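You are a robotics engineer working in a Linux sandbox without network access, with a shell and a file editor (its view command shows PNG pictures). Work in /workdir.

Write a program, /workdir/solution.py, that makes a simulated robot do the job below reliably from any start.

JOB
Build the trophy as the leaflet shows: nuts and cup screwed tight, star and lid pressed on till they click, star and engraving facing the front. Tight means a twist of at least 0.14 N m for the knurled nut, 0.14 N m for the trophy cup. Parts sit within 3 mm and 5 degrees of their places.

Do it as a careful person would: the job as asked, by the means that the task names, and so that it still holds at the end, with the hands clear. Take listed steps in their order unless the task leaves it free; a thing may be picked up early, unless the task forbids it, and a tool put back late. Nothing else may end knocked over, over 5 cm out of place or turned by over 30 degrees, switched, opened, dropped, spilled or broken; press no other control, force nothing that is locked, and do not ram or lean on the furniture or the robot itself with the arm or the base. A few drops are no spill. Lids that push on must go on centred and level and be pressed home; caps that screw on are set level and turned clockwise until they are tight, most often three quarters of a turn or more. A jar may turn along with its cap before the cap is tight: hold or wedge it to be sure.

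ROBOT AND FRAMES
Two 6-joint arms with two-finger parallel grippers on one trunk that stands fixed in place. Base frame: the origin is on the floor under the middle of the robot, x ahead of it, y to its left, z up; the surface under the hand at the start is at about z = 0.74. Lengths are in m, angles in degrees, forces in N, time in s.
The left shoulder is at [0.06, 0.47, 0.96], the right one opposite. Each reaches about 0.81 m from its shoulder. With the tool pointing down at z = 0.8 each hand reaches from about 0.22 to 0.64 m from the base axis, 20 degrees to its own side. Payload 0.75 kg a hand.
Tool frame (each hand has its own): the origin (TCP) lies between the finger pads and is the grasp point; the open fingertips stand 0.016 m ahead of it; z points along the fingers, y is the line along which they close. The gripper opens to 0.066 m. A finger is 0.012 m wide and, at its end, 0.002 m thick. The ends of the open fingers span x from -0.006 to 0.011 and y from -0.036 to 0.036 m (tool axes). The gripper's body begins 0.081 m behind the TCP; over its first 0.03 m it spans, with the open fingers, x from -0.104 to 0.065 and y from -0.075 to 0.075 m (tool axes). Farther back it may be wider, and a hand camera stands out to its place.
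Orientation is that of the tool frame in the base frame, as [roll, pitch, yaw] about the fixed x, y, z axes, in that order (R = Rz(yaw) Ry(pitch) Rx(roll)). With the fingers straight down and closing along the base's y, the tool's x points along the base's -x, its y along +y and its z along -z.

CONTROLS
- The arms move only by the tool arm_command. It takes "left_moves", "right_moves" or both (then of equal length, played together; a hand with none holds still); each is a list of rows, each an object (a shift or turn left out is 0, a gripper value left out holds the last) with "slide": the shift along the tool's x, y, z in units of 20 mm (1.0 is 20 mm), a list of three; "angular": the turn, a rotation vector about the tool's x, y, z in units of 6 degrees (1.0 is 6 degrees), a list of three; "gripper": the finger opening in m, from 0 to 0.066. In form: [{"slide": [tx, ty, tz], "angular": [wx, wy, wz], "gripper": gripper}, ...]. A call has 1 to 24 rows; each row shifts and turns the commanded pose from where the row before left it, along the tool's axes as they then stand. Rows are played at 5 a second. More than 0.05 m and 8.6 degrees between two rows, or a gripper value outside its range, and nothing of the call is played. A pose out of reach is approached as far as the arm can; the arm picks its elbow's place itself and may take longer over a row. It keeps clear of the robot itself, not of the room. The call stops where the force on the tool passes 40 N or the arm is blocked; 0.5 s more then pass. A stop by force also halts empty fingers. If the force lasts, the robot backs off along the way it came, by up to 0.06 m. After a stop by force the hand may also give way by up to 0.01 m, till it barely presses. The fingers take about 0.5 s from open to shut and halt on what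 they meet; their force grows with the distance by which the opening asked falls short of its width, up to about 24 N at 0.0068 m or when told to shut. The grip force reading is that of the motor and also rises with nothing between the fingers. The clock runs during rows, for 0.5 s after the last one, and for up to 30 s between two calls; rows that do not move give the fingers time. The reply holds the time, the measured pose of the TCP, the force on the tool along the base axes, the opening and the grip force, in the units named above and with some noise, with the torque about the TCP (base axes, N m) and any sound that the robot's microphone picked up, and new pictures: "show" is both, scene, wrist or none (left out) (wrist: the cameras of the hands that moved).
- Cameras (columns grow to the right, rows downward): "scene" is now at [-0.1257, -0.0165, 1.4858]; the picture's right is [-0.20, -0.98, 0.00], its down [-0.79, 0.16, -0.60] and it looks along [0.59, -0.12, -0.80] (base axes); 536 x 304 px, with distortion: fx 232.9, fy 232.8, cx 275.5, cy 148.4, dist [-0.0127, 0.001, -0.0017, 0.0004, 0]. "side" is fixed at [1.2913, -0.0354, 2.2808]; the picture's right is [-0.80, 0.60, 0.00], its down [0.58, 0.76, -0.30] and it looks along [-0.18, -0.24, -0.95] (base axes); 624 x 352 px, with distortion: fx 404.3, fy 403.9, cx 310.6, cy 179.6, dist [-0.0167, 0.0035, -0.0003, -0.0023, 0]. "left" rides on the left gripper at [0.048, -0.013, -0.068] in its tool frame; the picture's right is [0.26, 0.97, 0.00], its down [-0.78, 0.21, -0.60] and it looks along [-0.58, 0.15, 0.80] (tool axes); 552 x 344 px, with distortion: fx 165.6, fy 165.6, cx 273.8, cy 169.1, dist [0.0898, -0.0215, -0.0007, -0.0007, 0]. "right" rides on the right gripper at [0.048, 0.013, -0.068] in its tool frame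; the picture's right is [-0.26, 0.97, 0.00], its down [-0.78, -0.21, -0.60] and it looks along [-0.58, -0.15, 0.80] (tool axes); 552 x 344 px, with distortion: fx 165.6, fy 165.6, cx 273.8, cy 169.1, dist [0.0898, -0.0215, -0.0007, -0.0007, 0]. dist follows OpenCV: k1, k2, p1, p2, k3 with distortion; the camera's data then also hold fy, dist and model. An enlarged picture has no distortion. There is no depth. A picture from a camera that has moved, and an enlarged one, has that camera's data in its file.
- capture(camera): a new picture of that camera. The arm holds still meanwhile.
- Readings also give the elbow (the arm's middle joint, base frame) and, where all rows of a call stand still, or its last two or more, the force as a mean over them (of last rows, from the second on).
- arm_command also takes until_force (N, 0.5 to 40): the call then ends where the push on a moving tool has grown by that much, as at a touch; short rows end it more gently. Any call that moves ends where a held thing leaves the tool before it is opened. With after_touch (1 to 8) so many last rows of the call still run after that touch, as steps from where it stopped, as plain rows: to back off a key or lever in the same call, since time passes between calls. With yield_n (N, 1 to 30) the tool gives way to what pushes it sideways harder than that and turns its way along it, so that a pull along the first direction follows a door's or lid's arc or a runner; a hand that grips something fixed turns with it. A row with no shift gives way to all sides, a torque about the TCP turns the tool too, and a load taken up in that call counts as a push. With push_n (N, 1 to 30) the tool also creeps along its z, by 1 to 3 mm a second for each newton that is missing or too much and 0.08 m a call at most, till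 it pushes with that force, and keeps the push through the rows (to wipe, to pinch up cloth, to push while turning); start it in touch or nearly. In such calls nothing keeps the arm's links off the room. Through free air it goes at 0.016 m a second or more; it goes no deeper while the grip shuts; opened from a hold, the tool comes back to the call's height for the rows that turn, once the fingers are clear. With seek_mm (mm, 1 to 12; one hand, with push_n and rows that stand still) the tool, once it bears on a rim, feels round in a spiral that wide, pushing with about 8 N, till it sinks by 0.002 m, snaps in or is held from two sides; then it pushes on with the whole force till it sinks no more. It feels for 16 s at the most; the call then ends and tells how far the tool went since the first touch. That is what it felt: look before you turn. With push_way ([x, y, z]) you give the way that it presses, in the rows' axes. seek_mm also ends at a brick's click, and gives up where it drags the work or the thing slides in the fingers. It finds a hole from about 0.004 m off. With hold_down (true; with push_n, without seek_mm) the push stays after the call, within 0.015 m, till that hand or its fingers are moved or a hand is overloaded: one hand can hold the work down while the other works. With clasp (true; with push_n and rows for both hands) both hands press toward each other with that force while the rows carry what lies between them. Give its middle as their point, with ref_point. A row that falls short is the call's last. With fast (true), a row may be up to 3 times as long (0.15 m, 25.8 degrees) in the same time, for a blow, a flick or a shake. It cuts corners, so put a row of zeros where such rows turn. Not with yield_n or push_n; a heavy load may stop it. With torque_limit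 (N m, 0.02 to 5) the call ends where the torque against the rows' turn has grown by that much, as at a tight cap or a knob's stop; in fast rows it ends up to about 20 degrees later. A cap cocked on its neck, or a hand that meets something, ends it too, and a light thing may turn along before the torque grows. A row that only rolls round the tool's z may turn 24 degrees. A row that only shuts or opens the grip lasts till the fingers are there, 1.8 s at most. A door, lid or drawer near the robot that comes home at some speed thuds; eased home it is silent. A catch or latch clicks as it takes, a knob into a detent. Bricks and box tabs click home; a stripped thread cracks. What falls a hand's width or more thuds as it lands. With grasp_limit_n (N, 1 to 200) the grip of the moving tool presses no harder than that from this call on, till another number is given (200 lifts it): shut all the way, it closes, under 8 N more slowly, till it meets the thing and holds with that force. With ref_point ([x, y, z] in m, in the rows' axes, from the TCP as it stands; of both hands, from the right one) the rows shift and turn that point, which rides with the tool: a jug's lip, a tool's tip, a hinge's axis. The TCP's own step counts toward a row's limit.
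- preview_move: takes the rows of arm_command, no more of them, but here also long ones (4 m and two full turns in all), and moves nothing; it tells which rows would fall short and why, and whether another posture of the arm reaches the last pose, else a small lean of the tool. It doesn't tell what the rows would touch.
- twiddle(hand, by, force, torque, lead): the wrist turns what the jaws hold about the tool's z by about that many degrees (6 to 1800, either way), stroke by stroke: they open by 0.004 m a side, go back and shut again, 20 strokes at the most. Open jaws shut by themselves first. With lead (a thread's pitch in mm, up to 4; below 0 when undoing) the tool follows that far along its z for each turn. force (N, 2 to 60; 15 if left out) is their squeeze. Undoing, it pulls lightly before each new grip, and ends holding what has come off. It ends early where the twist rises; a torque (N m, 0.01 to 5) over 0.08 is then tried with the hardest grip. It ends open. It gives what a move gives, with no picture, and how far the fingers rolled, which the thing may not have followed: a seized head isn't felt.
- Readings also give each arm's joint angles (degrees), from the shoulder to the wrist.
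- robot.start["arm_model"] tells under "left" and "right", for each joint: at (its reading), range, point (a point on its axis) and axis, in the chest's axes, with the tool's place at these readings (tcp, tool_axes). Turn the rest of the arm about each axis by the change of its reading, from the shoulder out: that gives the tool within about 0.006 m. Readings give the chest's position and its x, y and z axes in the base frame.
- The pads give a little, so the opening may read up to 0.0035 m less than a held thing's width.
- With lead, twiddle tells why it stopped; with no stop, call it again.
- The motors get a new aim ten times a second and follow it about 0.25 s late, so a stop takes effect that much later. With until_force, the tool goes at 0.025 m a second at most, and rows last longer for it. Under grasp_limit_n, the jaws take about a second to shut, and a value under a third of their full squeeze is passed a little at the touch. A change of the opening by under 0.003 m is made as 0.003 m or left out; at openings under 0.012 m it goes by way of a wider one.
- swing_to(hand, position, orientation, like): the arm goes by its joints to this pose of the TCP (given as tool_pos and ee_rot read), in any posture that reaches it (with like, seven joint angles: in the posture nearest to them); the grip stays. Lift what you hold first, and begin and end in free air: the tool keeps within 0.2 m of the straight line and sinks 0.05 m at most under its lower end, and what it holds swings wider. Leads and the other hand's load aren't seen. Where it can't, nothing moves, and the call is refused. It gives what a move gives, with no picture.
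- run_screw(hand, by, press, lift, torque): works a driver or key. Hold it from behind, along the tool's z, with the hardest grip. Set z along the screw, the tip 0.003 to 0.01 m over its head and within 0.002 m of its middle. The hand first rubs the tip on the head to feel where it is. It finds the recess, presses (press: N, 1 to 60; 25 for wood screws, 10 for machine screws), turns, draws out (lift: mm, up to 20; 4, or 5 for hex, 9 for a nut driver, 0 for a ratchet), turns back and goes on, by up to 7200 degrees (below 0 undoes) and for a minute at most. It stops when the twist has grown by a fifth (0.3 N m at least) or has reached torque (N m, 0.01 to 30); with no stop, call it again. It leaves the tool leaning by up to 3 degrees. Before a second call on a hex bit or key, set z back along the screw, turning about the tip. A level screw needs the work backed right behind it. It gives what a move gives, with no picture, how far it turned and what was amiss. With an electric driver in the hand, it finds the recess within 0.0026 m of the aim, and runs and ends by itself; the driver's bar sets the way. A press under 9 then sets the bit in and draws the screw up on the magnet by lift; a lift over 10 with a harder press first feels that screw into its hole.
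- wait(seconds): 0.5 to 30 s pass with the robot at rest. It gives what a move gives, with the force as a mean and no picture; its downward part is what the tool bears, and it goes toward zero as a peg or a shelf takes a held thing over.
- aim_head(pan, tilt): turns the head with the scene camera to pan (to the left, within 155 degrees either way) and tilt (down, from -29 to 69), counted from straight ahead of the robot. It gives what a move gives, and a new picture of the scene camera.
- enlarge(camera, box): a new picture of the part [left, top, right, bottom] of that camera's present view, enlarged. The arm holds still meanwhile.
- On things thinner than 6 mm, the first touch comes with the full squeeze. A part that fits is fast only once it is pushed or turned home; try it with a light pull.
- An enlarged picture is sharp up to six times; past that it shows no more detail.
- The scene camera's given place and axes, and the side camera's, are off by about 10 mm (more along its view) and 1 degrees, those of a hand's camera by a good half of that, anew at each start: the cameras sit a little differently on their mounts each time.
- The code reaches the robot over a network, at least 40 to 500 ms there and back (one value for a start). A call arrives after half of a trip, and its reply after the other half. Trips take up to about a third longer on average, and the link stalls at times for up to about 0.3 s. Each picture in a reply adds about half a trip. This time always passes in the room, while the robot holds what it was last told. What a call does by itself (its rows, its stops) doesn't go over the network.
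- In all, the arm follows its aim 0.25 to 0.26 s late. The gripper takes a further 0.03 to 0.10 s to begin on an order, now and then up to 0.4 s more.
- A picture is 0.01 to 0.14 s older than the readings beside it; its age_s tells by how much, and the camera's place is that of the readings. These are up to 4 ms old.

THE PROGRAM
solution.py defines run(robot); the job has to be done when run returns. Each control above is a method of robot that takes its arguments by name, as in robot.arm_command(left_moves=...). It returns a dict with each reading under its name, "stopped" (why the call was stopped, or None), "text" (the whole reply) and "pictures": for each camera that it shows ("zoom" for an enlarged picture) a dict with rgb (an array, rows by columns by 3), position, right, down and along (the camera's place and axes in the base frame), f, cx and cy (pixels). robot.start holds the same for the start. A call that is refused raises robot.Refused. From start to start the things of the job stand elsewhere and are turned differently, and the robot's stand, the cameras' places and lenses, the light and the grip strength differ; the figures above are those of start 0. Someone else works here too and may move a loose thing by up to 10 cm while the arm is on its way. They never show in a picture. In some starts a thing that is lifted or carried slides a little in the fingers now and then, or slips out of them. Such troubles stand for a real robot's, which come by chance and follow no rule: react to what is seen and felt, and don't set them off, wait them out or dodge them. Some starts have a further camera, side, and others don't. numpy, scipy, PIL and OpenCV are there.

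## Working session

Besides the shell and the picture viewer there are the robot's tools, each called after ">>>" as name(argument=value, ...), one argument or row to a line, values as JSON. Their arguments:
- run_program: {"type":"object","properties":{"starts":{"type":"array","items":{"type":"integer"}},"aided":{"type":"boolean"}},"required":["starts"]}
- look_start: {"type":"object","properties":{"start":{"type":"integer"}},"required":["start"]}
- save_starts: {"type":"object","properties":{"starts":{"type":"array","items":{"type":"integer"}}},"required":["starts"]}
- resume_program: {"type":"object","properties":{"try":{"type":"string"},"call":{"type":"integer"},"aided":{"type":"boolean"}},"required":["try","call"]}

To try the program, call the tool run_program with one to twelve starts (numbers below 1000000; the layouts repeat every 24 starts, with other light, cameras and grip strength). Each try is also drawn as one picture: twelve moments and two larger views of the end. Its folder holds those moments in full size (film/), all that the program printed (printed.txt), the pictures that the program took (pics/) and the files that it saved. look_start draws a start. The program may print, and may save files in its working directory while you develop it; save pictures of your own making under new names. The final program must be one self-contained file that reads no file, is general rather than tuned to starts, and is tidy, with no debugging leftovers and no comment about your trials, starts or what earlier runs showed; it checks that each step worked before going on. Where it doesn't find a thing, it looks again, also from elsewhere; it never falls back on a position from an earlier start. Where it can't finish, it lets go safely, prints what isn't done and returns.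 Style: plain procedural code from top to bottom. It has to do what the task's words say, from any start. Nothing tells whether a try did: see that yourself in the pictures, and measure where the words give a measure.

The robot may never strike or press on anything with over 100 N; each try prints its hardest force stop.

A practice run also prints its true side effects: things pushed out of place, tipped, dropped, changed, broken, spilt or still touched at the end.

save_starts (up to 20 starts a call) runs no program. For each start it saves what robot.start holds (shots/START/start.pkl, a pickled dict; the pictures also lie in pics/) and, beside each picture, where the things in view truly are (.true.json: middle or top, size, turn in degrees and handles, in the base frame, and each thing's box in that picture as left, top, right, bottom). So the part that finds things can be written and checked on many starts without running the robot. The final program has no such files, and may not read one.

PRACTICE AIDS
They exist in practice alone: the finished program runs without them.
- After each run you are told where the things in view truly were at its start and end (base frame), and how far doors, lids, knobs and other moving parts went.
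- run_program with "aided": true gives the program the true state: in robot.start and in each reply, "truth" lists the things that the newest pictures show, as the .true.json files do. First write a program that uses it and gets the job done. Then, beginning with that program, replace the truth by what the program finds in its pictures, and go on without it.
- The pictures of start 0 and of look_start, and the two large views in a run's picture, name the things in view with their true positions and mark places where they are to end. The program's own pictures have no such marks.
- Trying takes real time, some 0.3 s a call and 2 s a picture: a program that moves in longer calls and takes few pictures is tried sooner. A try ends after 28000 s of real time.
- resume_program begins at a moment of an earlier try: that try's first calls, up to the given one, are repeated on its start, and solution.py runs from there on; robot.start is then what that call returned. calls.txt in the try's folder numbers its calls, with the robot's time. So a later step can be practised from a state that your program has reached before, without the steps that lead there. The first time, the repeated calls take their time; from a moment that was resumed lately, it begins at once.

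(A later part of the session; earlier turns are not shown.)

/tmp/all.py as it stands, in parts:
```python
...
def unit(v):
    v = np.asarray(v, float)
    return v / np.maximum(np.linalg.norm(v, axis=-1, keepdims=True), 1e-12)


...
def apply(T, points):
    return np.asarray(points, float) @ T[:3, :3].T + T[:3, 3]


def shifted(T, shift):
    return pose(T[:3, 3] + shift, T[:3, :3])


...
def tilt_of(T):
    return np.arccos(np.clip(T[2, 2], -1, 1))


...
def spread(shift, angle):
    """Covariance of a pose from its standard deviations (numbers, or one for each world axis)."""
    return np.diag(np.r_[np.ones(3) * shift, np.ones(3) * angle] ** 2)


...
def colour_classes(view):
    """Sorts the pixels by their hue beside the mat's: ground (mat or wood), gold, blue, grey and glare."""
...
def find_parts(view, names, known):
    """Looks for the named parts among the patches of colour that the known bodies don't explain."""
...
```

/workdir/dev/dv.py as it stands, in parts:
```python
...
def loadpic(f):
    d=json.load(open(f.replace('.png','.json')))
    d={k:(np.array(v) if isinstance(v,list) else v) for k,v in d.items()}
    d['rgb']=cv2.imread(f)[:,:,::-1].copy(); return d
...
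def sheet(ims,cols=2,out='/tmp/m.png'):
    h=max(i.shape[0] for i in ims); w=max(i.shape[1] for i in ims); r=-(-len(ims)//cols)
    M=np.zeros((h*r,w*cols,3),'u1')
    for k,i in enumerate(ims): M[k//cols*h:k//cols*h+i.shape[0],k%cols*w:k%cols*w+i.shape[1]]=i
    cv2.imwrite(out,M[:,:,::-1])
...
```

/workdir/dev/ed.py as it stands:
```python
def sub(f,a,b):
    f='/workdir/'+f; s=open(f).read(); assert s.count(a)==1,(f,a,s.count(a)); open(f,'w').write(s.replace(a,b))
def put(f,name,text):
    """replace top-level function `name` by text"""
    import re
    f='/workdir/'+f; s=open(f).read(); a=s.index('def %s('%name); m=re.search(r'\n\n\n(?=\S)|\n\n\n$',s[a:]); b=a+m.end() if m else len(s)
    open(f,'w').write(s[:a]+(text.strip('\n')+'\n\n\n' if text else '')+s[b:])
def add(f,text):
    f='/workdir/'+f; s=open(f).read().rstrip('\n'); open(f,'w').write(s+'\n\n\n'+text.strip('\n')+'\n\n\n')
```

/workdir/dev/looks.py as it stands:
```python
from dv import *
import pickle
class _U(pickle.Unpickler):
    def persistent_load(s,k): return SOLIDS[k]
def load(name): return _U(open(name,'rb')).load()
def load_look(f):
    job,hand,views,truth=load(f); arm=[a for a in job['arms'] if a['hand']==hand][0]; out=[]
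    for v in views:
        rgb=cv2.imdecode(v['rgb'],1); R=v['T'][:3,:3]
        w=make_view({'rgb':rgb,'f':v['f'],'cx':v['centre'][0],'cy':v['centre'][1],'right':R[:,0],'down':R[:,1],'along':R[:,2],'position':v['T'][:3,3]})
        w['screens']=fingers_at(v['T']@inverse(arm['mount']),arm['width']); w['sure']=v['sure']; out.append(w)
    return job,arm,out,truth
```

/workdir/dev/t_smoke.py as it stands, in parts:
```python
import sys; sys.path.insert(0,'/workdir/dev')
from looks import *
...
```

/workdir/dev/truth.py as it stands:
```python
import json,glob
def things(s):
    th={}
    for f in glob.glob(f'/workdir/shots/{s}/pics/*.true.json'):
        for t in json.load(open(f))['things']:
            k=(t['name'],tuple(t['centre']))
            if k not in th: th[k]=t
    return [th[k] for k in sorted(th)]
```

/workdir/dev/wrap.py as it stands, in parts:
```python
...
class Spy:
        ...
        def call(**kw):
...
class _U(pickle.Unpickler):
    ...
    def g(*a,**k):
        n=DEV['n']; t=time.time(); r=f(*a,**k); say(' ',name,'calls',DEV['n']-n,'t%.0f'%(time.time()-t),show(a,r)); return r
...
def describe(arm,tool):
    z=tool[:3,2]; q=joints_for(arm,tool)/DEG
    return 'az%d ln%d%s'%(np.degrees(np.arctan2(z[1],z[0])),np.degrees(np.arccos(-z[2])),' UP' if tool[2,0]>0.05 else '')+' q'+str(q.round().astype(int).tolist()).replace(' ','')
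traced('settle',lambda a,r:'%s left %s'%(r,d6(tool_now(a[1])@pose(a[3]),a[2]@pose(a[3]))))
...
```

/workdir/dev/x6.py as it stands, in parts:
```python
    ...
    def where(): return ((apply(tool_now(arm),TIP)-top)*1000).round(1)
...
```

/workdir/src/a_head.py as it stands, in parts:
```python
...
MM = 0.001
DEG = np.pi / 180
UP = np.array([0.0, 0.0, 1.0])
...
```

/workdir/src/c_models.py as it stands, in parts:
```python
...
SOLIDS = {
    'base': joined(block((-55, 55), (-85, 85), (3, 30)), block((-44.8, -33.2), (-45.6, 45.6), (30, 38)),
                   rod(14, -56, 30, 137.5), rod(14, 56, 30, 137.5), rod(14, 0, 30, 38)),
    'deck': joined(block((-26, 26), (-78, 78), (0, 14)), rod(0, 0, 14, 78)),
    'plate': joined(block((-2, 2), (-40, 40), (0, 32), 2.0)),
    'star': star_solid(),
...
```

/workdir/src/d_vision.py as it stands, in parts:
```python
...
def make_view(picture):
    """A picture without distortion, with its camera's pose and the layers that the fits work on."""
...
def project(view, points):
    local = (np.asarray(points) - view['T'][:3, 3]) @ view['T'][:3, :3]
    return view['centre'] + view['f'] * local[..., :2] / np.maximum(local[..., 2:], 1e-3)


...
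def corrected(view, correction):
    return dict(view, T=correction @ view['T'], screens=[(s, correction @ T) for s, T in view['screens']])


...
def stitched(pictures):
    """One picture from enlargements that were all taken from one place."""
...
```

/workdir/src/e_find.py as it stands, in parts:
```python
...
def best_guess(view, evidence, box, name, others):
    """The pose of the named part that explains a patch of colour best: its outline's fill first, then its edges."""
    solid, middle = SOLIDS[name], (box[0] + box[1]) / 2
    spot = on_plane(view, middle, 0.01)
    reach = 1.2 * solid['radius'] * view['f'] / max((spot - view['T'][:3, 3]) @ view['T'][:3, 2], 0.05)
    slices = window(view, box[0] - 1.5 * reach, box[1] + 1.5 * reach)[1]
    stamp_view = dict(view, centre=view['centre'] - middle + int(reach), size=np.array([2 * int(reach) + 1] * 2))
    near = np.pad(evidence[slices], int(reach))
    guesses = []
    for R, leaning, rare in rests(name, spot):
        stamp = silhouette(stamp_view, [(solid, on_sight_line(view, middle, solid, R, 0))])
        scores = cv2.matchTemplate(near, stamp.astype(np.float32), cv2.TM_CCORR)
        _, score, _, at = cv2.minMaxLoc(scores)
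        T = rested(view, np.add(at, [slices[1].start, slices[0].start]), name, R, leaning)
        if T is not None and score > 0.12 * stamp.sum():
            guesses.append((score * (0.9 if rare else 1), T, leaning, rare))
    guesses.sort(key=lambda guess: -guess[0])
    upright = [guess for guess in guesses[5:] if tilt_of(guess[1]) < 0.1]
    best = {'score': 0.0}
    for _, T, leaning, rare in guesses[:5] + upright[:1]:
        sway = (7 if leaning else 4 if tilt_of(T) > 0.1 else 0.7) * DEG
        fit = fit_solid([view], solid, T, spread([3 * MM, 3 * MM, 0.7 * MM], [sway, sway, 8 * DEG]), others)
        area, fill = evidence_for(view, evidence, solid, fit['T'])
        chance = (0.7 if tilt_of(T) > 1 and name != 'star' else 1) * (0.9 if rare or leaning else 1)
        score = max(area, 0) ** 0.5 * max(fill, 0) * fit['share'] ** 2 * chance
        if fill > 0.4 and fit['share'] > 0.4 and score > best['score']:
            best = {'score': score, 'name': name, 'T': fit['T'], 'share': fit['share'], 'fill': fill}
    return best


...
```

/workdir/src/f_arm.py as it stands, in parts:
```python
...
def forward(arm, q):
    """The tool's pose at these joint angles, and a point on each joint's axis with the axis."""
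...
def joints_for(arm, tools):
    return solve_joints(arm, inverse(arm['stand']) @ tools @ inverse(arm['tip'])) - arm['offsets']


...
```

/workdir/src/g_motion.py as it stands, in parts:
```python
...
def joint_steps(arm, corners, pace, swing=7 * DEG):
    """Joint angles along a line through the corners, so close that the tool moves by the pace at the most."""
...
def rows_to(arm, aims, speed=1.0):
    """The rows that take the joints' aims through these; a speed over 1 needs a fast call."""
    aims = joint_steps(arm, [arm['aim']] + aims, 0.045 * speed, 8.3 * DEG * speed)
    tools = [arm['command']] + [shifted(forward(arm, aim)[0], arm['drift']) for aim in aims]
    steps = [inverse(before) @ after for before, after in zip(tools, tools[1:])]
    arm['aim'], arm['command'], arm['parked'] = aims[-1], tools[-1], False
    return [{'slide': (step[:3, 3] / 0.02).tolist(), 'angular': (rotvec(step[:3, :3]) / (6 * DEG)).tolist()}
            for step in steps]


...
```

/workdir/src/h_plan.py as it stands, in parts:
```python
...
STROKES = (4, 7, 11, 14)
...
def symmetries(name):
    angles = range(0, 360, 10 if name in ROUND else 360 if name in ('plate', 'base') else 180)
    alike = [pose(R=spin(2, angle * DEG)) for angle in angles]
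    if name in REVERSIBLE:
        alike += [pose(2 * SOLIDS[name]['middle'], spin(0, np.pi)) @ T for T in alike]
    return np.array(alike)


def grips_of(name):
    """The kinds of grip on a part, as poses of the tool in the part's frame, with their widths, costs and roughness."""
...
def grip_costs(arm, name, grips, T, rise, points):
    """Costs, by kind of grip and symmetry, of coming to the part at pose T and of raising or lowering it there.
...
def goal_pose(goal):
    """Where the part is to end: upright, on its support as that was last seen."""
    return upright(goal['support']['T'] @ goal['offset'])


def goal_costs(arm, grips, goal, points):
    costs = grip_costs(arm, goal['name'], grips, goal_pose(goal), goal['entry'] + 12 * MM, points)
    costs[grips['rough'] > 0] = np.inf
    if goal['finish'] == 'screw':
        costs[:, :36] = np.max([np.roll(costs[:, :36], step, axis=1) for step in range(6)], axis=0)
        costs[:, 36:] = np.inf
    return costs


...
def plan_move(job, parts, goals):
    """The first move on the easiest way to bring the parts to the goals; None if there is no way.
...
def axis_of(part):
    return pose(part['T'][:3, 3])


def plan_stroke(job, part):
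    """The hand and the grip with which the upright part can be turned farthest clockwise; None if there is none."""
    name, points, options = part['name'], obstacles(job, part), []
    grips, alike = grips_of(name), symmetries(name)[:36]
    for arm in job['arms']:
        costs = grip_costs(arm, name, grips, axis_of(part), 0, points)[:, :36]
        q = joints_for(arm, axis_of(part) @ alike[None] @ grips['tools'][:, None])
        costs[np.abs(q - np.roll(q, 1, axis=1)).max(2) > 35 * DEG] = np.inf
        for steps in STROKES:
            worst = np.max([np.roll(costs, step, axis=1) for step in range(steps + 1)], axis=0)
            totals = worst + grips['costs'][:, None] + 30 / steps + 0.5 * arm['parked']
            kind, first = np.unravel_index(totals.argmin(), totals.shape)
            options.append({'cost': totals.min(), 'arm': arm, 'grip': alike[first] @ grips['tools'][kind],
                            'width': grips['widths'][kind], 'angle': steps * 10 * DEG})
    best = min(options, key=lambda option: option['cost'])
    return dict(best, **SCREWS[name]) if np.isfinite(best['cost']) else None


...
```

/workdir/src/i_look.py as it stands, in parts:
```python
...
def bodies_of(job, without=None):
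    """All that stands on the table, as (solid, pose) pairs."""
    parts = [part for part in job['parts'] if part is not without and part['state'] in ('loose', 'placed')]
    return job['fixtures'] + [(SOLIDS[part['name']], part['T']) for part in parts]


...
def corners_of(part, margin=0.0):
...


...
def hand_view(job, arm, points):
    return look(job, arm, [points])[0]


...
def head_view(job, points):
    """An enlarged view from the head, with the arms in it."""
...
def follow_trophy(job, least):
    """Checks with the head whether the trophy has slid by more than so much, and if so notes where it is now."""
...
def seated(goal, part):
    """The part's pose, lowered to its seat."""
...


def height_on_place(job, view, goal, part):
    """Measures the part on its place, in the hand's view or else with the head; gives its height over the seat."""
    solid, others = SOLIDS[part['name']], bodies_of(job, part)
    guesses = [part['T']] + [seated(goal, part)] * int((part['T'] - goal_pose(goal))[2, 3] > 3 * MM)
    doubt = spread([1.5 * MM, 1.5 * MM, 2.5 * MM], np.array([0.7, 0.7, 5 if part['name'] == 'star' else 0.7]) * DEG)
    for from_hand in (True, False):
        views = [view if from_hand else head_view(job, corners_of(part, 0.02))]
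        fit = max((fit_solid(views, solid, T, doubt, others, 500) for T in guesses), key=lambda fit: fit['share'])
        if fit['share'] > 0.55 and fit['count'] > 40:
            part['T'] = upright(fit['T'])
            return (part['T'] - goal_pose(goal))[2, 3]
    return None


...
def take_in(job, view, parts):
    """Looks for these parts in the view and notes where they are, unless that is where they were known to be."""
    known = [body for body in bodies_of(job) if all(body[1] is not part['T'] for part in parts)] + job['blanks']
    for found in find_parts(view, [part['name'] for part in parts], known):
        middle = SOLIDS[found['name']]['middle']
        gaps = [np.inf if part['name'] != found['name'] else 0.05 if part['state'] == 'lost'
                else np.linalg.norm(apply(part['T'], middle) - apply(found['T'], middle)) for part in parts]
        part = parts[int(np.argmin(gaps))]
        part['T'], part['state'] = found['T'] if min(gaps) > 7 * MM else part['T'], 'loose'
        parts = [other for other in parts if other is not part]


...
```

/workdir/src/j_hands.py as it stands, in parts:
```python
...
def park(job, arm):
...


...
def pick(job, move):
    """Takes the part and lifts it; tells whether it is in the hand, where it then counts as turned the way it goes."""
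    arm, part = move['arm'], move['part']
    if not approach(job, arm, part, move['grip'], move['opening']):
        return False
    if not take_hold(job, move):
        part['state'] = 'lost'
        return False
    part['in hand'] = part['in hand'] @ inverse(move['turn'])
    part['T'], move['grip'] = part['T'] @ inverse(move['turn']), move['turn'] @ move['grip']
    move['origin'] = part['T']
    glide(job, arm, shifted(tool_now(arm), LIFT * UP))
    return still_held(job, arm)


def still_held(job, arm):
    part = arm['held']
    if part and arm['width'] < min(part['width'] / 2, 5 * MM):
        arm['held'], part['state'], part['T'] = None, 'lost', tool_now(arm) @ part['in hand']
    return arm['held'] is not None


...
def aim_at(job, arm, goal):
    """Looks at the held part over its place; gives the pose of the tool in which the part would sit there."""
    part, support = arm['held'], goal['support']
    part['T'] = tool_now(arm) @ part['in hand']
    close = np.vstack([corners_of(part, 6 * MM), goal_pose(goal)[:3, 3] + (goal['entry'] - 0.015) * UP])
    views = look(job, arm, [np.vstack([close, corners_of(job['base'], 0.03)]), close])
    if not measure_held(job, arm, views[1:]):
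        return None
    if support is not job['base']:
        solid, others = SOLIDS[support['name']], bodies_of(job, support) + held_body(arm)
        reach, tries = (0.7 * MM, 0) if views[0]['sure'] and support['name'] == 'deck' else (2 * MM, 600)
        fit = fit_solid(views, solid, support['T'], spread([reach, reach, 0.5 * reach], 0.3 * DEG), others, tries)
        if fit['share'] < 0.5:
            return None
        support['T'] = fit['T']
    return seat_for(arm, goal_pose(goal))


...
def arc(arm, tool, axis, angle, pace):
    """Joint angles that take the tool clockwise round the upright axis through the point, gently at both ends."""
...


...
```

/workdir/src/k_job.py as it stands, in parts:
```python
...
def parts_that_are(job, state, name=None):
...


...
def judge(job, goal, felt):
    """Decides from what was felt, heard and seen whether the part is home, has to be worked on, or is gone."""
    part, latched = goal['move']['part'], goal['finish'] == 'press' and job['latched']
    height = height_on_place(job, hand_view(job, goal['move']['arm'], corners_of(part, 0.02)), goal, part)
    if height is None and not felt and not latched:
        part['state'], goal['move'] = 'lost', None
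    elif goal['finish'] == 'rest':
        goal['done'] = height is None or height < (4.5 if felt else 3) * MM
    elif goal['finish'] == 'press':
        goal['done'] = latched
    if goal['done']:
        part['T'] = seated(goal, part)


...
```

```bash
cd /workdir && cat dev/t_find.py; cat > dev/t_col.py <<'E'
from looks import *
job,_,_=load('/workdir/runs/039_start27/state_0510_before_collar.pkl')
tiles=[loadpic('/workdir/runs/039_start27/pics/%d_zoom.png'%k) for k in range(568,574)]
view=corrected(make_view(stitched(tiles)),job['head']['correction'])
_f=fit_solid
def fit_solid(views,solid,T,*a,**k):
    f=_f(views,solid,T,*a,**k)
    if solid is SOLIDS['collar']: print('  ',(apply(f['T'],solid['middle'])*1000).round(),'tilt',round(tilt_of(f['T'])/DEG),'share',round(f['share'],2),f['count'])
    return f
_e=evidence_for
def evidence_for(*a):
    r=_e(*a); print('      area,fill',np.round(r,2)); return r
import dv; dv.fit_solid=fit_solid; dv.evidence_for=evidence_for
part=[p for p in job['parts'] if p['name']=='collar'][0]
print(part['T'])
for f in find_parts(view,['collar'],bodies_of(job,part)): print(f)
c=colour_classes(view); u=project(view,np.array([[-.292,-.26,-.005]]))[0].astype(int)
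sl=(slice(u[1]-45,u[1]+45),slice(u[0]-60,u[0]+60))
ims=[view['rgb'][sl]]+[np.dstack([c[k][sl]*255]*3).astype('u1') for k in ('grey','ground','gold')]
sheet([cv2.resize(i,None,fx=3,fy=3,interpolation=0) for i in ims],4)
E
./py dev/t_col.py
```

```text
from dv import *
from truth import things
ALL=['star','foot','foot','tall column','tall column','plate','deck','nut','nut','riser','short column','collar','cup','lid']
def survey(s):
    D=pickle.load(open(sorted(glob.glob(f'runs/*_start{s}/log.pkl'),key=lambda f:('010_' in f or '012_' in f))[-1],'rb')); P=D['scene']
    mat=find_mat(make_view(P[0])); v=corrected(make_view(stitched(P[2:])),inverse(mat))
    f=register([v],[],[],spread([.006,.006,.012],1*DEG),np.array([-.15,0,0]),3000); v2=corrected(v,f['correction'])
    stand=pose(np.r_[(v2['T']-v['T'])[:2,3],0])@inverse(mat)
    leaf=find_leaflet(v2); known=[(leaf,np.eye(4))] if leaf else []
    found=find_parts(v2,['base']+ALL,known)
    return v2,stand,f,leaf,found,D
if __name__=='__main__':
  ims=[]; S=[int(a) for a in sys.argv[1:]] or (0,1,3,4,5,6,7,8,10,11,12,13)
  for s in S:
    t=time.time(); v,stand,f,leaf,found,D=survey(s); t=time.time()-t
    th=[x for x in things(s) if x['name'] in NAMES]; pl=[x for x in th if 'plate' in x['name']][0]['centre']; m=np.array([pl[0]+.11,pl[1]-.3,.752])
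    print(s,'t %.1f'%t,'reg',f['share'].round(2),'stand err',(apply(stand,m)*1000).round(),rotvec(stand[:3,:3])[2].round(3),'leaf',(leaf['corners'].min(0)*1000).round(),(leaf['corners'].max(0)*1000).round(),len(found))
    o=[]
    for x in th:
        n=NAMES[x['name']]; c=[(np.linalg.norm(apply(g['T'],SOLIDS[n]['middle'])-(x['centre']-m)),i) for i,g in enumerate(found) if g['name']==n]
        if not c: o.append('MISSING '+n); continue
        d,i=min(c); g=found[i]; dt=tilt_of(g['T'])/DEG-x['tilt']
        if d>.003 or abs(dt)>5 or g['share']<.6 or g['fill']<.65: o.append('%s d%.1f tilt %d/%d sh%.2f fi%.2f'%(n,d*1000,tilt_of(g['T'])/DEG,x['tilt'],g['share'],g['fill']))
    print('    ','; '.join(o))
    bodies=[(SOLIDS[g['name']],g['T']) for g in found]
    ims.append(draw(v,[(visible_edges(v,S_,T,bodies),T,(0,255,0)) for S_,T in bodies],1.3)[40:560,100:1600])
    pickle.dump((stand,leaf,found,D['start']),open(f'/tmp/found{s}.pkl','wb'))
  sheet(ims[:4],1)
[[-0.08 -0.26 -0.96 -0.3 ]
 [ 0.02 -0.97  0.26 -0.26]
 [-1.   -0.    0.08  0.01]
 [ 0.    0.    0.    1.  ]]
   [190. 617.  -8.] tilt 0 share 0.24 129
      area,fill [706.89   0.66]
   [171. 603.   7.] tilt 90 share 0.24 104
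      area,fill [740.11   0.63]
   [171. 604.   7.] tilt 89 share 0.26 106
      area,fill [737.74   0.59]
   [168. 606.   7.] tilt 91 share 0.3 111
      area,fill [678.5   0.5]
   [167. 603.   7.] tilt 91 share 0.39 114
      area,fill [658.99   0.57]
   [-152. -602.    7.] tilt 91 share 0.26 118
      area,fill [913.21   0.89]
   [-151. -604.    7.] tilt 90 share 0.31 100
      area,fill [893.26   0.87]
   [-149. -605.    7.] tilt 90 share 0.31 96
      area,fill [872.02   0.84]
   [-135. -611.   -8.] tilt 0 share 0.27 113
      area,fill [813.13   0.74]
   [-155. -601.    7.] tilt 90 share 0.21 123
      area,fill [869.25   0.91]
   [-216.  605.    7.] tilt 93 share 0.43 57
      area,fill [331.08   0.83]
   [-221.  602.    7.] tilt 89 share 0.49 50
      area,fill [343.68   0.73]
   [-223.  601.    7.] tilt 89 share 0.53 49
      area,fill [340.76   0.68]
   [-208.  606.    7.] tilt 92 share 0.33 74
      area,fill [281.08   0.85]
   [-212.  604.    7.] tilt 89 share 0.42 54
      area,fill [260.17   0.7 ]
   [-215.  615.   -8.] tilt 0 share 0.52 52
      area,fill [301.19   0.58]
   [-289. -261.   -8.] tilt 0 share 0.51 139
      area,fill [866.17   0.74]
   [-302. -257.    7.] tilt 86 share 0.64 140
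      area,fill [938.78   0.92]
   [-302. -257.    7.] tilt 86 share 0.63 140
      area,fill [942.67   0.93]
   [-302. -257.    7.] tilt 96 share 0.61 139
      area,fill [925.49   0.91]
   [-302. -257.    7.] tilt 84 share 0.62 140
      area,fill [935.99   0.91]
{'score': np.float64(7.239408616144041), 'name': 'collar', 'T': array([[-0.07, -0.26, -0.96, -0.3 ],
       [ 0.02, -0.97,  0.26, -0.26],
       [-1.  , -0.  ,  0.08,  0.01],
       [ 0.  ,  0.  ,  0.  ,  1.  ]]), 'share': np.float64(0.632703681314068), 'fill': np.float64(0.9349341595662277)}
```

View /tmp/m.png

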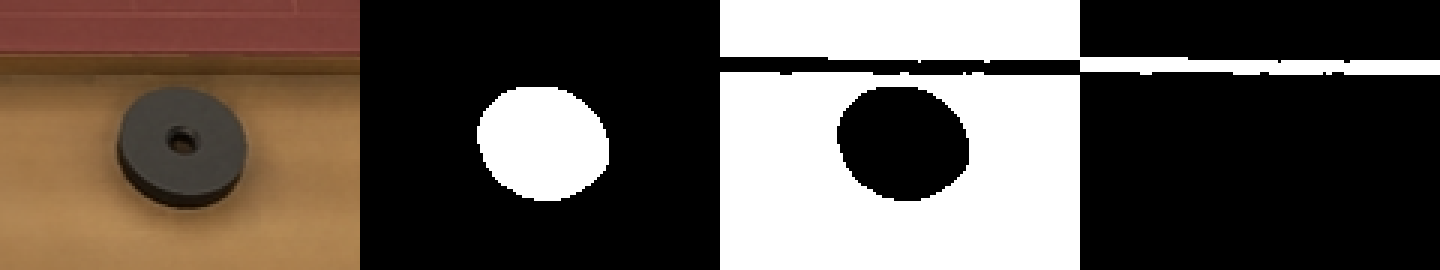

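```bash
cd /workdir && cp -r src src_bak_7 && ./py dev/t_find.py > /tmp/find_before.txt 2>&1; cat > /tmp/e.py <<'E'
import sys; sys.path.insert(0,'/workdir/dev')
from ed import *
sub('src/e_find.py',"""        fit = fit_solid([view], solid, T, spread([3 * MM, 3 * MM, 0.7 * MM], [sway, sway, 8 * DEG]), others)
""","""        doubt = spread([3 * MM, 3 * MM, 0.7 * MM], [sway, sway, 8 * DEG])
        fit = fit_solid([view], solid, T, doubt, others, 200 * (tilt_of(T) < 0.1))
""")
E
./py /tmp/e.py; ./py dev/t_col.py | tail -16; ./py dev/t_find.py > /tmp/find_after.txt 2>&1; cut -c1-200 /tmp/find_before.txt | grep -v leaf;  cut -c1-200 /tmp/find_after.txt | grep -v leaf; grep -o "t [0-9.]*" /tmp/find_before.txt | tr '\n' ' '; echo; grep -o "t [0-9.]*" /tmp/find_after.txt | tr '\n' ' '; grep -n "def fit_solid" -A22 src/d_vision.py;  grep -n "def search_pose" -A40 src/d_vision.py
```

```text
   [-215.  617.   -8.] tilt 0 share 0.62 49
      area,fill [345.29   0.77]
   [-294. -260.   -8.] tilt 0 share 0.94 139
      area,fill [924.44   0.78]
   [-302. -257.    7.] tilt 86 share 0.64 140
      area,fill [938.78   0.92]
   [-302. -257.    7.] tilt 86 share 0.63 140
      area,fill [942.67   0.93]
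   [-302. -257.    7.] tilt 96 share 0.61 139
      area,fill [925.49   0.91]
   [-302. -257.    7.] tilt 84 share 0.62 140
      area,fill [935.99   0.91]
{'score': np.float64(21.131498353869063), 'name': 'collar', 'T': array([[ 1.  ,  0.06, -0.  , -0.29],
       [-0.06,  1.  ,  0.  , -0.26],
       [ 0.  , -0.  ,  1.  , -0.01],
       [ 0.  ,  0.  ,  0.  ,  1.  ]]), 'share': np.float64(0.942804552129866), 'fill': np.float64(0.7818930041152263)}
     nut d1.2 tilt 0/0 sh0.81 fi0.60; star d0.3 tilt 98/100 sh0.92 fi0.65; foot d2.6 tilt 29/21 sh0.93 fi0.91
     collar d0.7 tilt 0/0 sh0.91 fi0.64
     plate d5.8 tilt 0/0 sh0.61 fi0.87; star d4.2 tilt 92/90 sh0.91 fi0.64
     plate d3.8 tilt 0/0 sh0.67 fi0.88; nut d1.0 tilt 0/0 sh0.82 fi0.62
     plate d4.5 tilt 0/0 sh0.72 fi0.89
     plate d4.7 tilt 0/0 sh0.74 fi0.85; collar d3.2 tilt 31/31 sh0.94 fi0.78
     collar d0.8 tilt 0/0 sh0.90 fi0.64
     nut d1.4 tilt 0/0 sh0.79 fi0.63; nut d1.6 tilt 0/0 sh0.77 fi0.59
     plate d7.3 tilt 0/0 sh0.68 fi0.86
     plate d3.0 tilt 0/0 sh0.76 fi0.87; nut d1.0 tilt 0/0 sh0.79 fi0.53
     plate d4.6 tilt 0/0 sh0.74 fi0.85; collar d0.4 tilt 0/0 sh0.90 fi0.64
     plate d3.1 tilt 0/0 sh0.74 fi0.86
     nut d1.2 tilt 0/0 sh0.81 fi0.60; star d0.3 tilt 98/100 sh0.92 fi0.65; foot d2.6 tilt 29/21 sh0.93 fi0.91
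     
     star d4.2 tilt 92/90 sh0.91 fi0.64
     nut d1.0 tilt 0/0 sh0.83 fi0.62
     
     collar d3.2 tilt 31/31 sh0.94 fi0.78
     collar d1.0 tilt 0/0 sh0.90 fi0.65
     nut d1.4 tilt 0/0 sh0.79 fi0.64; nut d1.6 tilt 0/0 sh0.77 fi0.60
     
     nut d1.0 tilt 0/0 sh0.79 fi0.53
     collar d0.4 tilt 0/0 sh0.90 fi0.64
     
t 8.8 t  t 0 t 98 t  t 29 t 8.7 t 0 t 7.5 t 0 t 92 t 7.5 t 0 t  t 0 t 7.1 t 0 t 8.0 t 0 t 31 t 8.0 t 0 t 7.6 t  t 0 t  t 0 t 8.3 t 0 t 7.8 t 0 t  t 0 t 6.8 t 0 t 0 t 7.8 t 0 
t 10.8 t  t 0 t 98 t  t 29 t 11.2 t 10.0 t 92 t 10.2 t  t 0 t 9.9 t 11.3 t 31 t 10.4 t 0 t 10.6 t  t 0 t  t 0 t 11.8 t 11.0 t  t 0 t 9.8 t 0 t 10.7 222:def fit_solid(views, solid, T, covariance, others=(), tries=0, guess=None):
223-    """Fits a solid to the views; the covariance is about the solid's middle.
224-
225-    With tries it is a search. With a guess, an earlier fit, it keeps only what tells beyond the model's flaws."""
226-    def rows_of(seen, at):
227-        return visible_edges(seen, solid, at, others)
228-
229-    middle = apply(T, solid['middle'])
230-    if tries:
231-        return search_pose(views, rows_of, T, covariance, middle, tries, 1 + tries // 500)
232-    if guess is not None:
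233-        return fit_pose(views, rows_of, T, covariance, middle, (4, 3, 2), guess, 12)
234-    return fit_pose(views, rows_of, T, covariance, middle, (5, 3, 2))
235-
236-
237-def silhouette(view, bodies):
238-    mask = np.zeros(view['size'][::-1], np.uint8)
239-    for solid, T in bodies:
240-        for piece in solid['pieces']:
241-            pixels = project(view, apply(T, piece['corners'])).clip(-9999, 9999)
242-            cv2.fillConvexPoly(mask, cv2.convexHull((16 * pixels).astype(np.int32)), 1, cv2.LINE_8, 4)
243-    return mask
244-
140:def search_pose(views, rows_of, start, covariance, pivot=None, tries=1500, keep=5):
141-    """Like fit_pose, from the most promising of many poses drawn from the covariance."""
142-    pivot = start[:3, 3] if pivot is None else pivot
143-    draws = np.random.default_rng(0).standard_normal((tries, 6)) * np.linspace(0, 1, tries)[:, None] ** 0.3 * 1.3
144-    steps = draws @ np.linalg.cholesky(covariance).T
145-    turns = turn(steps[:, 3:])
146-    scores, reach = np.zeros(tries), 4
147-    for view in views:
148-        rows = rows_of(view, start)
149-        rows = rows[::len(rows) // 250 + 1]
150-        if len(rows):
151-            points = np.einsum('kij,nj->kni', turns, apply(start, rows[:, :3]) - pivot) + pivot + steps[:, None, :3]
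152-            pixels, normals = edge_frames(view, rows, start)
153-            moves = ((project(view, points) - pixels) * normals).sum(2)
154-            widest = int(np.clip(np.percentile(np.abs(moves), 95), 4, 90))
155-            blur = np.clip(widest / 10, 1, 4)
156-            reach = max(reach, int(2.5 * blur))
157-            strength = cv2.dilate(profiles(view, rows, start, widest)[3].clip(0, 1.5) ** 2, np.ones((1, 3)))
158-            strength = cv2.GaussianBlur(strength, (2 * int(6 * blur) + 1, 1), 2 * blur)
159-            columns = np.round(2 * (moves + widest + 1)).astype(int).clip(0, strength.shape[1] - 1)
160-            scores += strength[np.arange(len(rows)), columns].sum(1)
161-    fits, tried = [], []
162-    for k in np.r_[0, np.argsort(-scores)[:60]]:
163-        if len(fits) <= keep and all(np.linalg.norm(draws[k] - draws[j]) > 0.8 for j in tried):
164-            tried.append(k)
165-            guess = nudged(start, steps[k], pivot)
166-            fits.append(fit_pose(views, rows_of, start, covariance, pivot, (reach, reach // 2 + 1, 3), guess))
167-    most = max(fit['count'] for fit in fits)
168-    best = max(fits, key=lambda fit: fit['share'] * (fit['count'] / max(most, 1)) ** 0.5 - 0.003 * fit['surprise'])
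169-    return fit_pose(views, rows_of, start, covariance, pivot, (3, 2), best['T'])
170-
171-
172-def mat_rows():
173-    """The mat's grid lines, in pieces of 25 mm, and the rim of its top, about the middle of the top."""
174-    rows = []
175-    for axis in (0, 1):
176-        run, side = np.eye(3)[axis], np.eye(3)[1 - axis]
177-        length, width = np.floor(MAT_HALF / GRID)[[axis, 1 - axis]] * GRID
178-        for offset in np.arange(-width, width + MM, GRID):
179-            rows += [np.r_[p, run, 2] for p in along(side * offset - run * length, side * offset + run * length, 0.025)]
180-        for sign in (-1, 1):
```

```bash
cd /workdir && cat > /tmp/e.py <<'E'
import sys; sys.path.insert(0,'/workdir/dev')
from ed import *
sub('src/h_plan.py','''def goal_costs(arm, grips, goal, points):
    costs = grip_costs(arm, goal['name'], grips, goal_pose(goal), goal['entry'] + 12 * MM, points)
    costs[grips['rough'] > 0] = np.inf
    if goal['finish'] == 'screw':
        costs[:, :36] = np.max([np.roll(costs[:, :36], step, axis=1) for step in range(6)], axis=0)
        costs[:, 36:] = np.inf
    return costs
''','''def swept(arm, name, grips, T, costs, steps):
    """The costs of the grips on a round part at pose T, if the hand has to turn it clockwise by steps of 10 degrees."""
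    q = joints_for(arm, T @ symmetries(name)[None, :36] @ grips['tools'][:, None])
    costs = np.where(np.abs(q - np.roll(q, 1, axis=1)).max(2) > 35 * DEG, np.inf, costs[:, :36])
    return np.max([np.roll(costs, step, axis=1) for step in range(steps + 1)], axis=0)


def goal_costs(arm, grips, goal, points):
    costs = grip_costs(arm, goal['name'], grips, goal_pose(goal), goal['entry'] + 12 * MM, points)
    costs[grips['rough'] > 0] = np.inf
    if goal['finish'] == 'screw':
        costs[:, :36], costs[:, 36:] = swept(arm, goal['name'], grips, goal_pose(goal), costs, 5), np.inf
    return costs
''')
sub('src/h_plan.py','''    grips, alike = grips_of(name), symmetries(name)[:36]
    for arm in job['arms']:
        costs = grip_costs(arm, name, grips, axis_of(part), 0, points)[:, :36]
        q = joints_for(arm, axis_of(part) @ alike[None] @ grips['tools'][:, None])
        costs[np.abs(q - np.roll(q, 1, axis=1)).max(2) > 35 * DEG] = np.inf
        for steps in STROKES:
            worst = np.max([np.roll(costs, step, axis=1) for step in range(steps + 1)], axis=0)
''','''    grips, alike = grips_of(name), symmetries(name)
    for arm in job['arms']:
        costs = grip_costs(arm, name, grips, axis_of(part), 0, points)
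        for steps in STROKES:
            worst = swept(arm, name, grips, axis_of(part), costs, steps)
''')
sub('src/g_motion.py','''    """The rows that take the joints' aims through these; a speed over 1 needs a fast call."""
    aims = joint_steps(arm, [arm['aim']] + aims, 0.045 * speed, 8.3 * DEG * speed)
''','''    """The rows that take the joints' aims through these, never the long way round; over speed 1 they have to be fast."""
    corners = np.unwrap([arm['aim']] + aims, axis=0).clip(-176 * DEG, 176 * DEG)
    aims = joint_steps(arm, corners, 0.045 * speed, 8.3 * DEG * speed)
''')
sub('src/j_hands.py','''        if fit['share'] < 0.5:
            return None
        support['T'] = fit['T']
''','''        if fit['share'] > 0.5 and fit['count'] > 20:
            support['T'] = fit['T']
        elif fit['count'] > 40 or not views[0]['sure']:
            return None
''')
sub('src/i_look.py','''        middle = SOLIDS[found['name']]['middle']
        gaps = [np.inf if part['name'] != found['name'] else 0.05 if part['state'] == 'lost'
                else np.linalg.norm(apply(part['T'], middle) - apply(found['T'], middle)) for part in parts]
''','''        middle, eye = SOLIDS[found['name']]['middle'], view['T'][:3, 3]
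        sight = unit(apply(found['T'], middle) - eye)
        gaps = [np.inf if part['name'] != found['name'] else 0.05 if part['state'] == 'lost'
                else np.linalg.norm(np.cross(sight, apply(part['T'], middle) - eye)) for part in parts]
''')
sub('src/i_look.py','''    """Looks for these parts in the view and notes where they are, unless that is where they were known to be."""''',
'''    """Looks for these parts in the view and notes where they are, unless they are seen where they were known to be."""''')
sub('src/i_look.py','''    guesses = [part['T']] + [seated(goal, part)] * int((part['T'] - goal_pose(goal))[2, 3] > 3 * MM)
''','''    lower_ones = np.arange(0, min((part['T'] - goal_pose(goal))[2, 3] - 3 * MM, 8 * MM), 6 * MM)
    guesses = [part['T']] + [shifted(seated(goal, part), height * UP) for height in lower_ones]
''')
sub('src/k_job.py','''    part, latched = goal['move']['part'], goal['finish'] == 'press' and job['latched']
    height = height_on_place(job, hand_view(job, goal['move']['arm'], corners_of(part, 0.02)), goal, part)
    if height is None and not felt and not latched:
        part['state'], goal['move'] = 'lost', None
''','''    arm, part, latched = goal['move']['arm'], goal['move']['part'], goal['finish'] == 'press' and job['latched']
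    height = height_on_place(job, hand_view(job, arm, corners_of(part, 0.02)), goal, part)
    if height is None and not felt and not latched and park(job, arm):
        follow_trophy(job, 1.2 * MM)
        height = height_on_place(job, head_view(job, corners_of(part, 0.02)), goal, part)
    if height is None and not felt and not latched:
        part['state'], goal['move'] = 'lost', None
''')
sub('src/j_hands.py','def still_held(job, arm):','def still_held(arm):')
import re
for f in ('src/j_hands.py','src/k_job.py'):
    s=open(f).read().replace('still_held(job, arm)','still_held(arm)'); open(f,'w').write(s)
E
./py /tmp/e.py; awk 'length>120' src/*.py; grep -n "still_held" src/*.py dev/wrap.py dev/full.py dev/ws.py | head -12; cat dev/full.py dev/ws.py
```

```text
    """The rows that take the joints' aims through these, never the long way round; over speed 1 they have to be fast."""
src/j_hands.py:84:    return still_held(arm)
src/j_hands.py:87:def still_held(arm):
src/j_hands.py:106:    return still_held(arm) and arrived
src/j_hands.py:232:        if not still_held(arm):
src/j_hands.py:244:        if not still_held(arm):
_run=run
_build=build
def build(job,name):
    say('==== STEP',name); save(job,'before_'+name); r=_build(job,name); print(name,r,'%.0f'%DEV['clock'],end='; '); return r
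_carry_out=carry_out
def carry_out(job,move):
    r=_carry_out(job,move)
    if not r: print('[fail %s @%d]'%(move['part']['name'],DEV['n']),end=' ')
    return r
if NOSCREW:
    def screw(job,goal):
        part=goal['move']['part']; s=plan_stroke(job,part); goal['offset']=shifted(goal['offset'],6.3*MM*UP); return True
@guarded
def run(robot): _run(Spy(robot))
NOSCREW=False
```

```bash
cd /workdir && cat > /tmp/e.py <<'E'
import sys; sys.path.insert(0,'/workdir/dev')
from ed import *
sub('src/g_motion.py','''    """The rows that take the joints' aims through these, never the long way round; over speed 1 they have to be fast."""''','''    """The rows that take the joints' aims through these, never the long way round; speeds over 1 need a fast call."""''')
E
./py /tmp/e.py; awk 'length>120' src/*.py; cat > dev/t_cupplan.py <<'E'
from looks import *
def describe(arm,tool):
    z=tool[:3,2]; q=joints_for(arm,tool)/DEG
    return 'az%d ln%d%s'%(np.degrees(np.arctan2(z[1],z[0])),np.degrees(np.arccos(-z[2])),' UP' if tool[2,0]>0.05 else '')+' q'+str(q.round().astype(int).tolist()).replace(' ','')
for f in sorted(glob.glob('/workdir/runs/03[3-9]*/state_*_before_cup.pkl')+glob.glob('/workdir/runs/03[3-9]*/state_*_before_nut.pkl')):
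    job,_,_=load(f); name=f.split('_')[-1][:-4]
    job.setdefault('blanks',[])
    m=plan_move(job,parts_that_are(job,'loose',name),[g for g in job['goals'] if g['name']==name])
    t=m['rest']@m['turn']@m['grip']
    path=np.array(arc(m['arm'],t,m['rest'][:3,3],50*DEG,7*DEG))/DEG
    part=dict(m['part'],T=m['rest'],state='placed'); job['parts']=[part if p is m['part'] else p for p in job['parts']]
    s=plan_stroke(job,part)
    print(f.split('/')[-2],name,m['arm']['hand'],'%.1f'%m['cost'],describe(m['arm'],t),'end',path[-1].round(),'jump',np.abs(np.diff(path,axis=0)).max().round(),'| stroke',describe(s['arm'],axis_of(part)@s['grip']),round(s['angle']/DEG), 'rows',len(rows_to(dict(m['arm'],aim=path[0]*DEG,command=forward(m['arm'],path[0]*DEG)[0]),list(path[1:]*DEG))))
E
./py dev/t_cupplan.py; ./mk.sh dev/ws.py dev/full.py && ./py dev/t_smoke.py | grep -v unref | tail
```

```text
033_start24 nut left 3.7 az-19 ln40 q[-47,55,41,20,48,-38] end [-36.  56.  39. -30.  51.  43.] jump 12.0 | stroke az-10 ln44 q[-50,57,39,31,52,-54] 70 rows 9
033_start24 cup right 2.9 az58 ln40 q[34,37,56,19,51,-29] end [ 46.  40.  50. -29.  58.  49.] jump 11.0 | stroke az70 ln44 q[31,39,55,32,54,-48] 70 rows 9
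033_start36 nut right 3.5 az70 ln40 q[42,50,50,23,46,-40] end [ 54.  52.  47. -29.  50.  45.] jump 12.0 | stroke az90 ln44 q[38,59,36,37,62,-65] 70 rows 9
033_start36 cup right 9.5 az9 ln40 q[76,39,93,-57,46,105] end [ 76.  60.  50. -37.  91. 122.] jump 6.0 | stroke az0 ln0 q[62,46,68,-1,67,2] 140 rows 9
036_start53 nut left 2.8 az-19 ln11 q[-41,48,46,6,75,-24] end [-38.  49.  44.  -5.  77.  31.] jump 7.0 | stroke az10 ln19 q[-45,47,49,19,73,-61] 110 rows 9
036_start53 cup right 3.2 az74 ln48 q[39,46,43,33,54,-42] end [ 53.  44.  47. -27.  49.  43.] jump 13.0 | stroke az10 ln52 q[-57,47,43,51,72,-78] 110 rows 9
036_start57 nut right 3.5 az70 ln40 q[34,52,46,31,51,-49] end [ 45.  50.  52. -22.  45.  38.] jump 13.0 | stroke az80 ln44 q[31,56,42,40,57,-63] 70 rows 9
036_start57 cup right 4.0 az68 ln55 q[36,50,41,40,46,-49] end [ 51.  50.  39. -38.  47.  49.] jump 17.0 | stroke az-10 ln48 q[-48,42,51,35,52,-56] 70 rows 10
039_start26 nut left 3.2 az-10 ln28 q[-49,45,56,20,56,-48] end [-40.  41.  63. -12.  47.  24.] jump 10.0 | stroke az19 ln36 q[-54,56,38,35,75,-81] 110 rows 9
039_start26 cup right 7.1 az30 ln88 UP q[51,34,93,-149,42,-24] end [ 63.  65.  32. -90.  84. -82.] jump 12.0 | stroke az80 ln44 q[36,42,48,33,62,-54] 70 rows 9
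039_start27 nut left 2.4 az-63 ln0 q[-36,49,44,2,87,-156] end [ -36.   50.   42.    2.   89. -105.] jump 6.0 | stroke az19 ln4 q[-37,49,45,6,85,-57] 140 rows 9
039_start27 cup right 4.2 az72 ln55 q[42,49,41,40,43,-50] end [ 57.  53.  34. -36.  50.  46.] jump 16.0 | stroke az19 ln44 q[-53,43,47,45,79,-77] 110 rows 9
2460 solution.py
UNDEFINED top side
UNDEFINED top hand
UNDEFINED top y
UNDEFINED top way
UNDEFINED top x
UNDEFINED top width
UNDEFINED top skew
[-60.19  15.52  63.77  -0.05 101.43 -60.2 ] [0. 0. 0. 0. 0. 0.]
6.320886508072731 12
[ 0.   -0.    0.01] 1040
```

>>> run_program(
  starts=[51,28],
  aided=false,
)

```text
start 51: the program ran to its end; ended at 1370 s after 695 calls; force stops 0; side effects: none; picture: runs/040_start51/film.png
truly, at the start (base frame, m): wide column foot middle [0.468, 0.406, 0.758], turned 130.0 degrees; tall column middle [0.405, 0.377, 0.787], turned -100.0 degrees; wide column foot middle [0.61, 0.118, 0.758], turned -140.0 degrees; tall column middle [0.604, -0.324, 0.787], turned -30.0 degrees; upper deck middle [0.64, 0.375, 0.799], turned -90.0 degrees; small riser middle [0.538, -0.063, 0.759], turned 127.0 degrees; short column middle [0.528, -0.368, 0.752], turned -2.0 degrees; flat collar middle [0.362, -0.175, 0.744], turned -85.0 degrees; engraved plate middle [0.545, 0.385, 0.768], turned -90.0 degrees; knurled nut middle [0.468, 0.304, 0.758], turned 77.0 degrees; knurled nut middle [0.45, -0.165, 0.758], turned -90.0 degrees; star ornament middle [0.493, 0.506, 0.756], turned 27.0 degrees; trophy cup middle [0.645, -0.115, 0.785], turned -90.0 degrees; trophy lid middle [0.626, -0.216, 0.771], turned 115.0 degrees; trophy base middle [0.51, 0.085, 0.821], turned -90.0 degrees; red job board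 middle [0.655, 0.085, 0.75], turned -90.0 degrees
truly, at the end (base frame, m): wide column foot middle [0.527, 0.142, 0.788], turned 140.0 degrees; tall column middle [0.526, 0.142, 0.829], turned -10.0 degrees; wide column foot middle [0.526, 0.03, 0.788], turned -39.0 degrees; tall column middle [0.526, 0.029, 0.829], turned 57.0 degrees; upper deck middle [0.526, 0.084, 0.903], turned -90.0 degrees; small riser middle [0.525, 0.084, 0.885], turned 170.0 degrees; short column middle [0.526, 0.085, 0.908], turned -137.0 degrees; flat collar middle [0.525, 0.085, 0.928], turned -21.0 degrees; engraved plate middle [0.472, 0.086, 0.798], turned -90.0 degrees; knurled nut middle [0.527, 0.141, 0.884], turned -36.0 degrees; knurled nut middle [0.527, 0.029, 0.884], turned 33.0 degrees; star ornament middle [0.527, 0.085, 0.813], turned 90.0 degrees; trophy cup middle [0.526, 0.084, 0.965], turned 118.0 degrees; trophy lid middle [0.526, 0.084, 1.011], turned 94.0 degrees
[fail star @76] star True 276; foot True 370; tall column True 480; plate True 520; deck True 561; nut True 965; riser True 1009; short column True 1050; collar True 1092; cup True 1321; lid True 1363; The trophy is built.

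start 28: the program ran to its end; ended at 497 s after 241 calls; force stops 0; side effects: none; picture: runs/040_start28/film.png
truly, at the start (base frame, m): wide column foot middle [0.406, 0.095, 0.758], turned 46.0 degrees; tall column middle [0.518, 0.107, 0.787], turned -168.0 degrees; wide column foot middle [0.553, -0.492, 0.758], turned -113.0 degrees; tall column middle [0.36, -0.31, 0.775], turned 174.0 degrees; upper deck middle [0.64, 0.225, 0.799], turned -90.0 degrees; small riser middle [0.544, -0.416, 0.759], turned 28.0 degrees; short column middle [0.567, -0.338, 0.768], turned -128.0 degrees; flat collar middle [0.406, -0.17, 0.756], turned -140.0 degrees; engraved plate middle [0.545, 0.235, 0.768], turned -90.0 degrees; knurled nut middle [0.45, 0.185, 0.758], turned -90.0 degrees; knurled nut middle [0.465, -0.333, 0.758], turned 165.0 degrees; star ornament middle [0.616, 0.058, 0.761], turned -95.0 degrees; trophy cup middle [0.654, -0.271, 0.776], turned 116.0 degrees; trophy lid middle [0.645, -0.375, 0.771], turned -90.0 degrees; trophy base middle [0.51, -0.065, 0.821], turned -90.0 degrees; red job board middle [0.655, -0.065, 0.75], turned -90.0 degrees
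truly, at the end (base frame, m): wide column foot middle [0.524, -0.009, 0.788], turned 98.0 degrees; tall column middle [0.524, -0.01, 0.829], turned 137.0 degrees; wide column foot middle [0.523, -0.121, 0.788], turned 42.0 degrees; tall column middle [0.524, -0.12, 0.829], turned 72.0 degrees; upper deck middle [0.64, 0.225, 0.799], turned -90.0 degrees; small riser middle [0.544, -0.416, 0.759], turned 28.0 degrees; short column middle [0.567, -0.338, 0.768], turned -128.0 degrees; flat collar middle [0.419, -0.449, 0.756], turned 149.0 degrees; engraved plate middle [0.545, 0.235, 0.768], turned -90.0 degrees; knurled nut middle [0.45, 0.185, 0.758], turned -90.0 degrees; knurled nut middle [0.465, -0.333, 0.758], turned 165.0 degrees; star ornament middle [0.524, -0.065, 0.813], turned 91.0 degrees; trophy cup middle [0.657, -0.269, 0.776], turned 87.0 degrees; trophy lid middle [0.645, -0.375, 0.771], turned -90.0 degrees
star True 214; foot True 312; tall column True 420; plate False 486; Not done: plate, deck, nut, nut, riser, short column, collar, cup, lid
```

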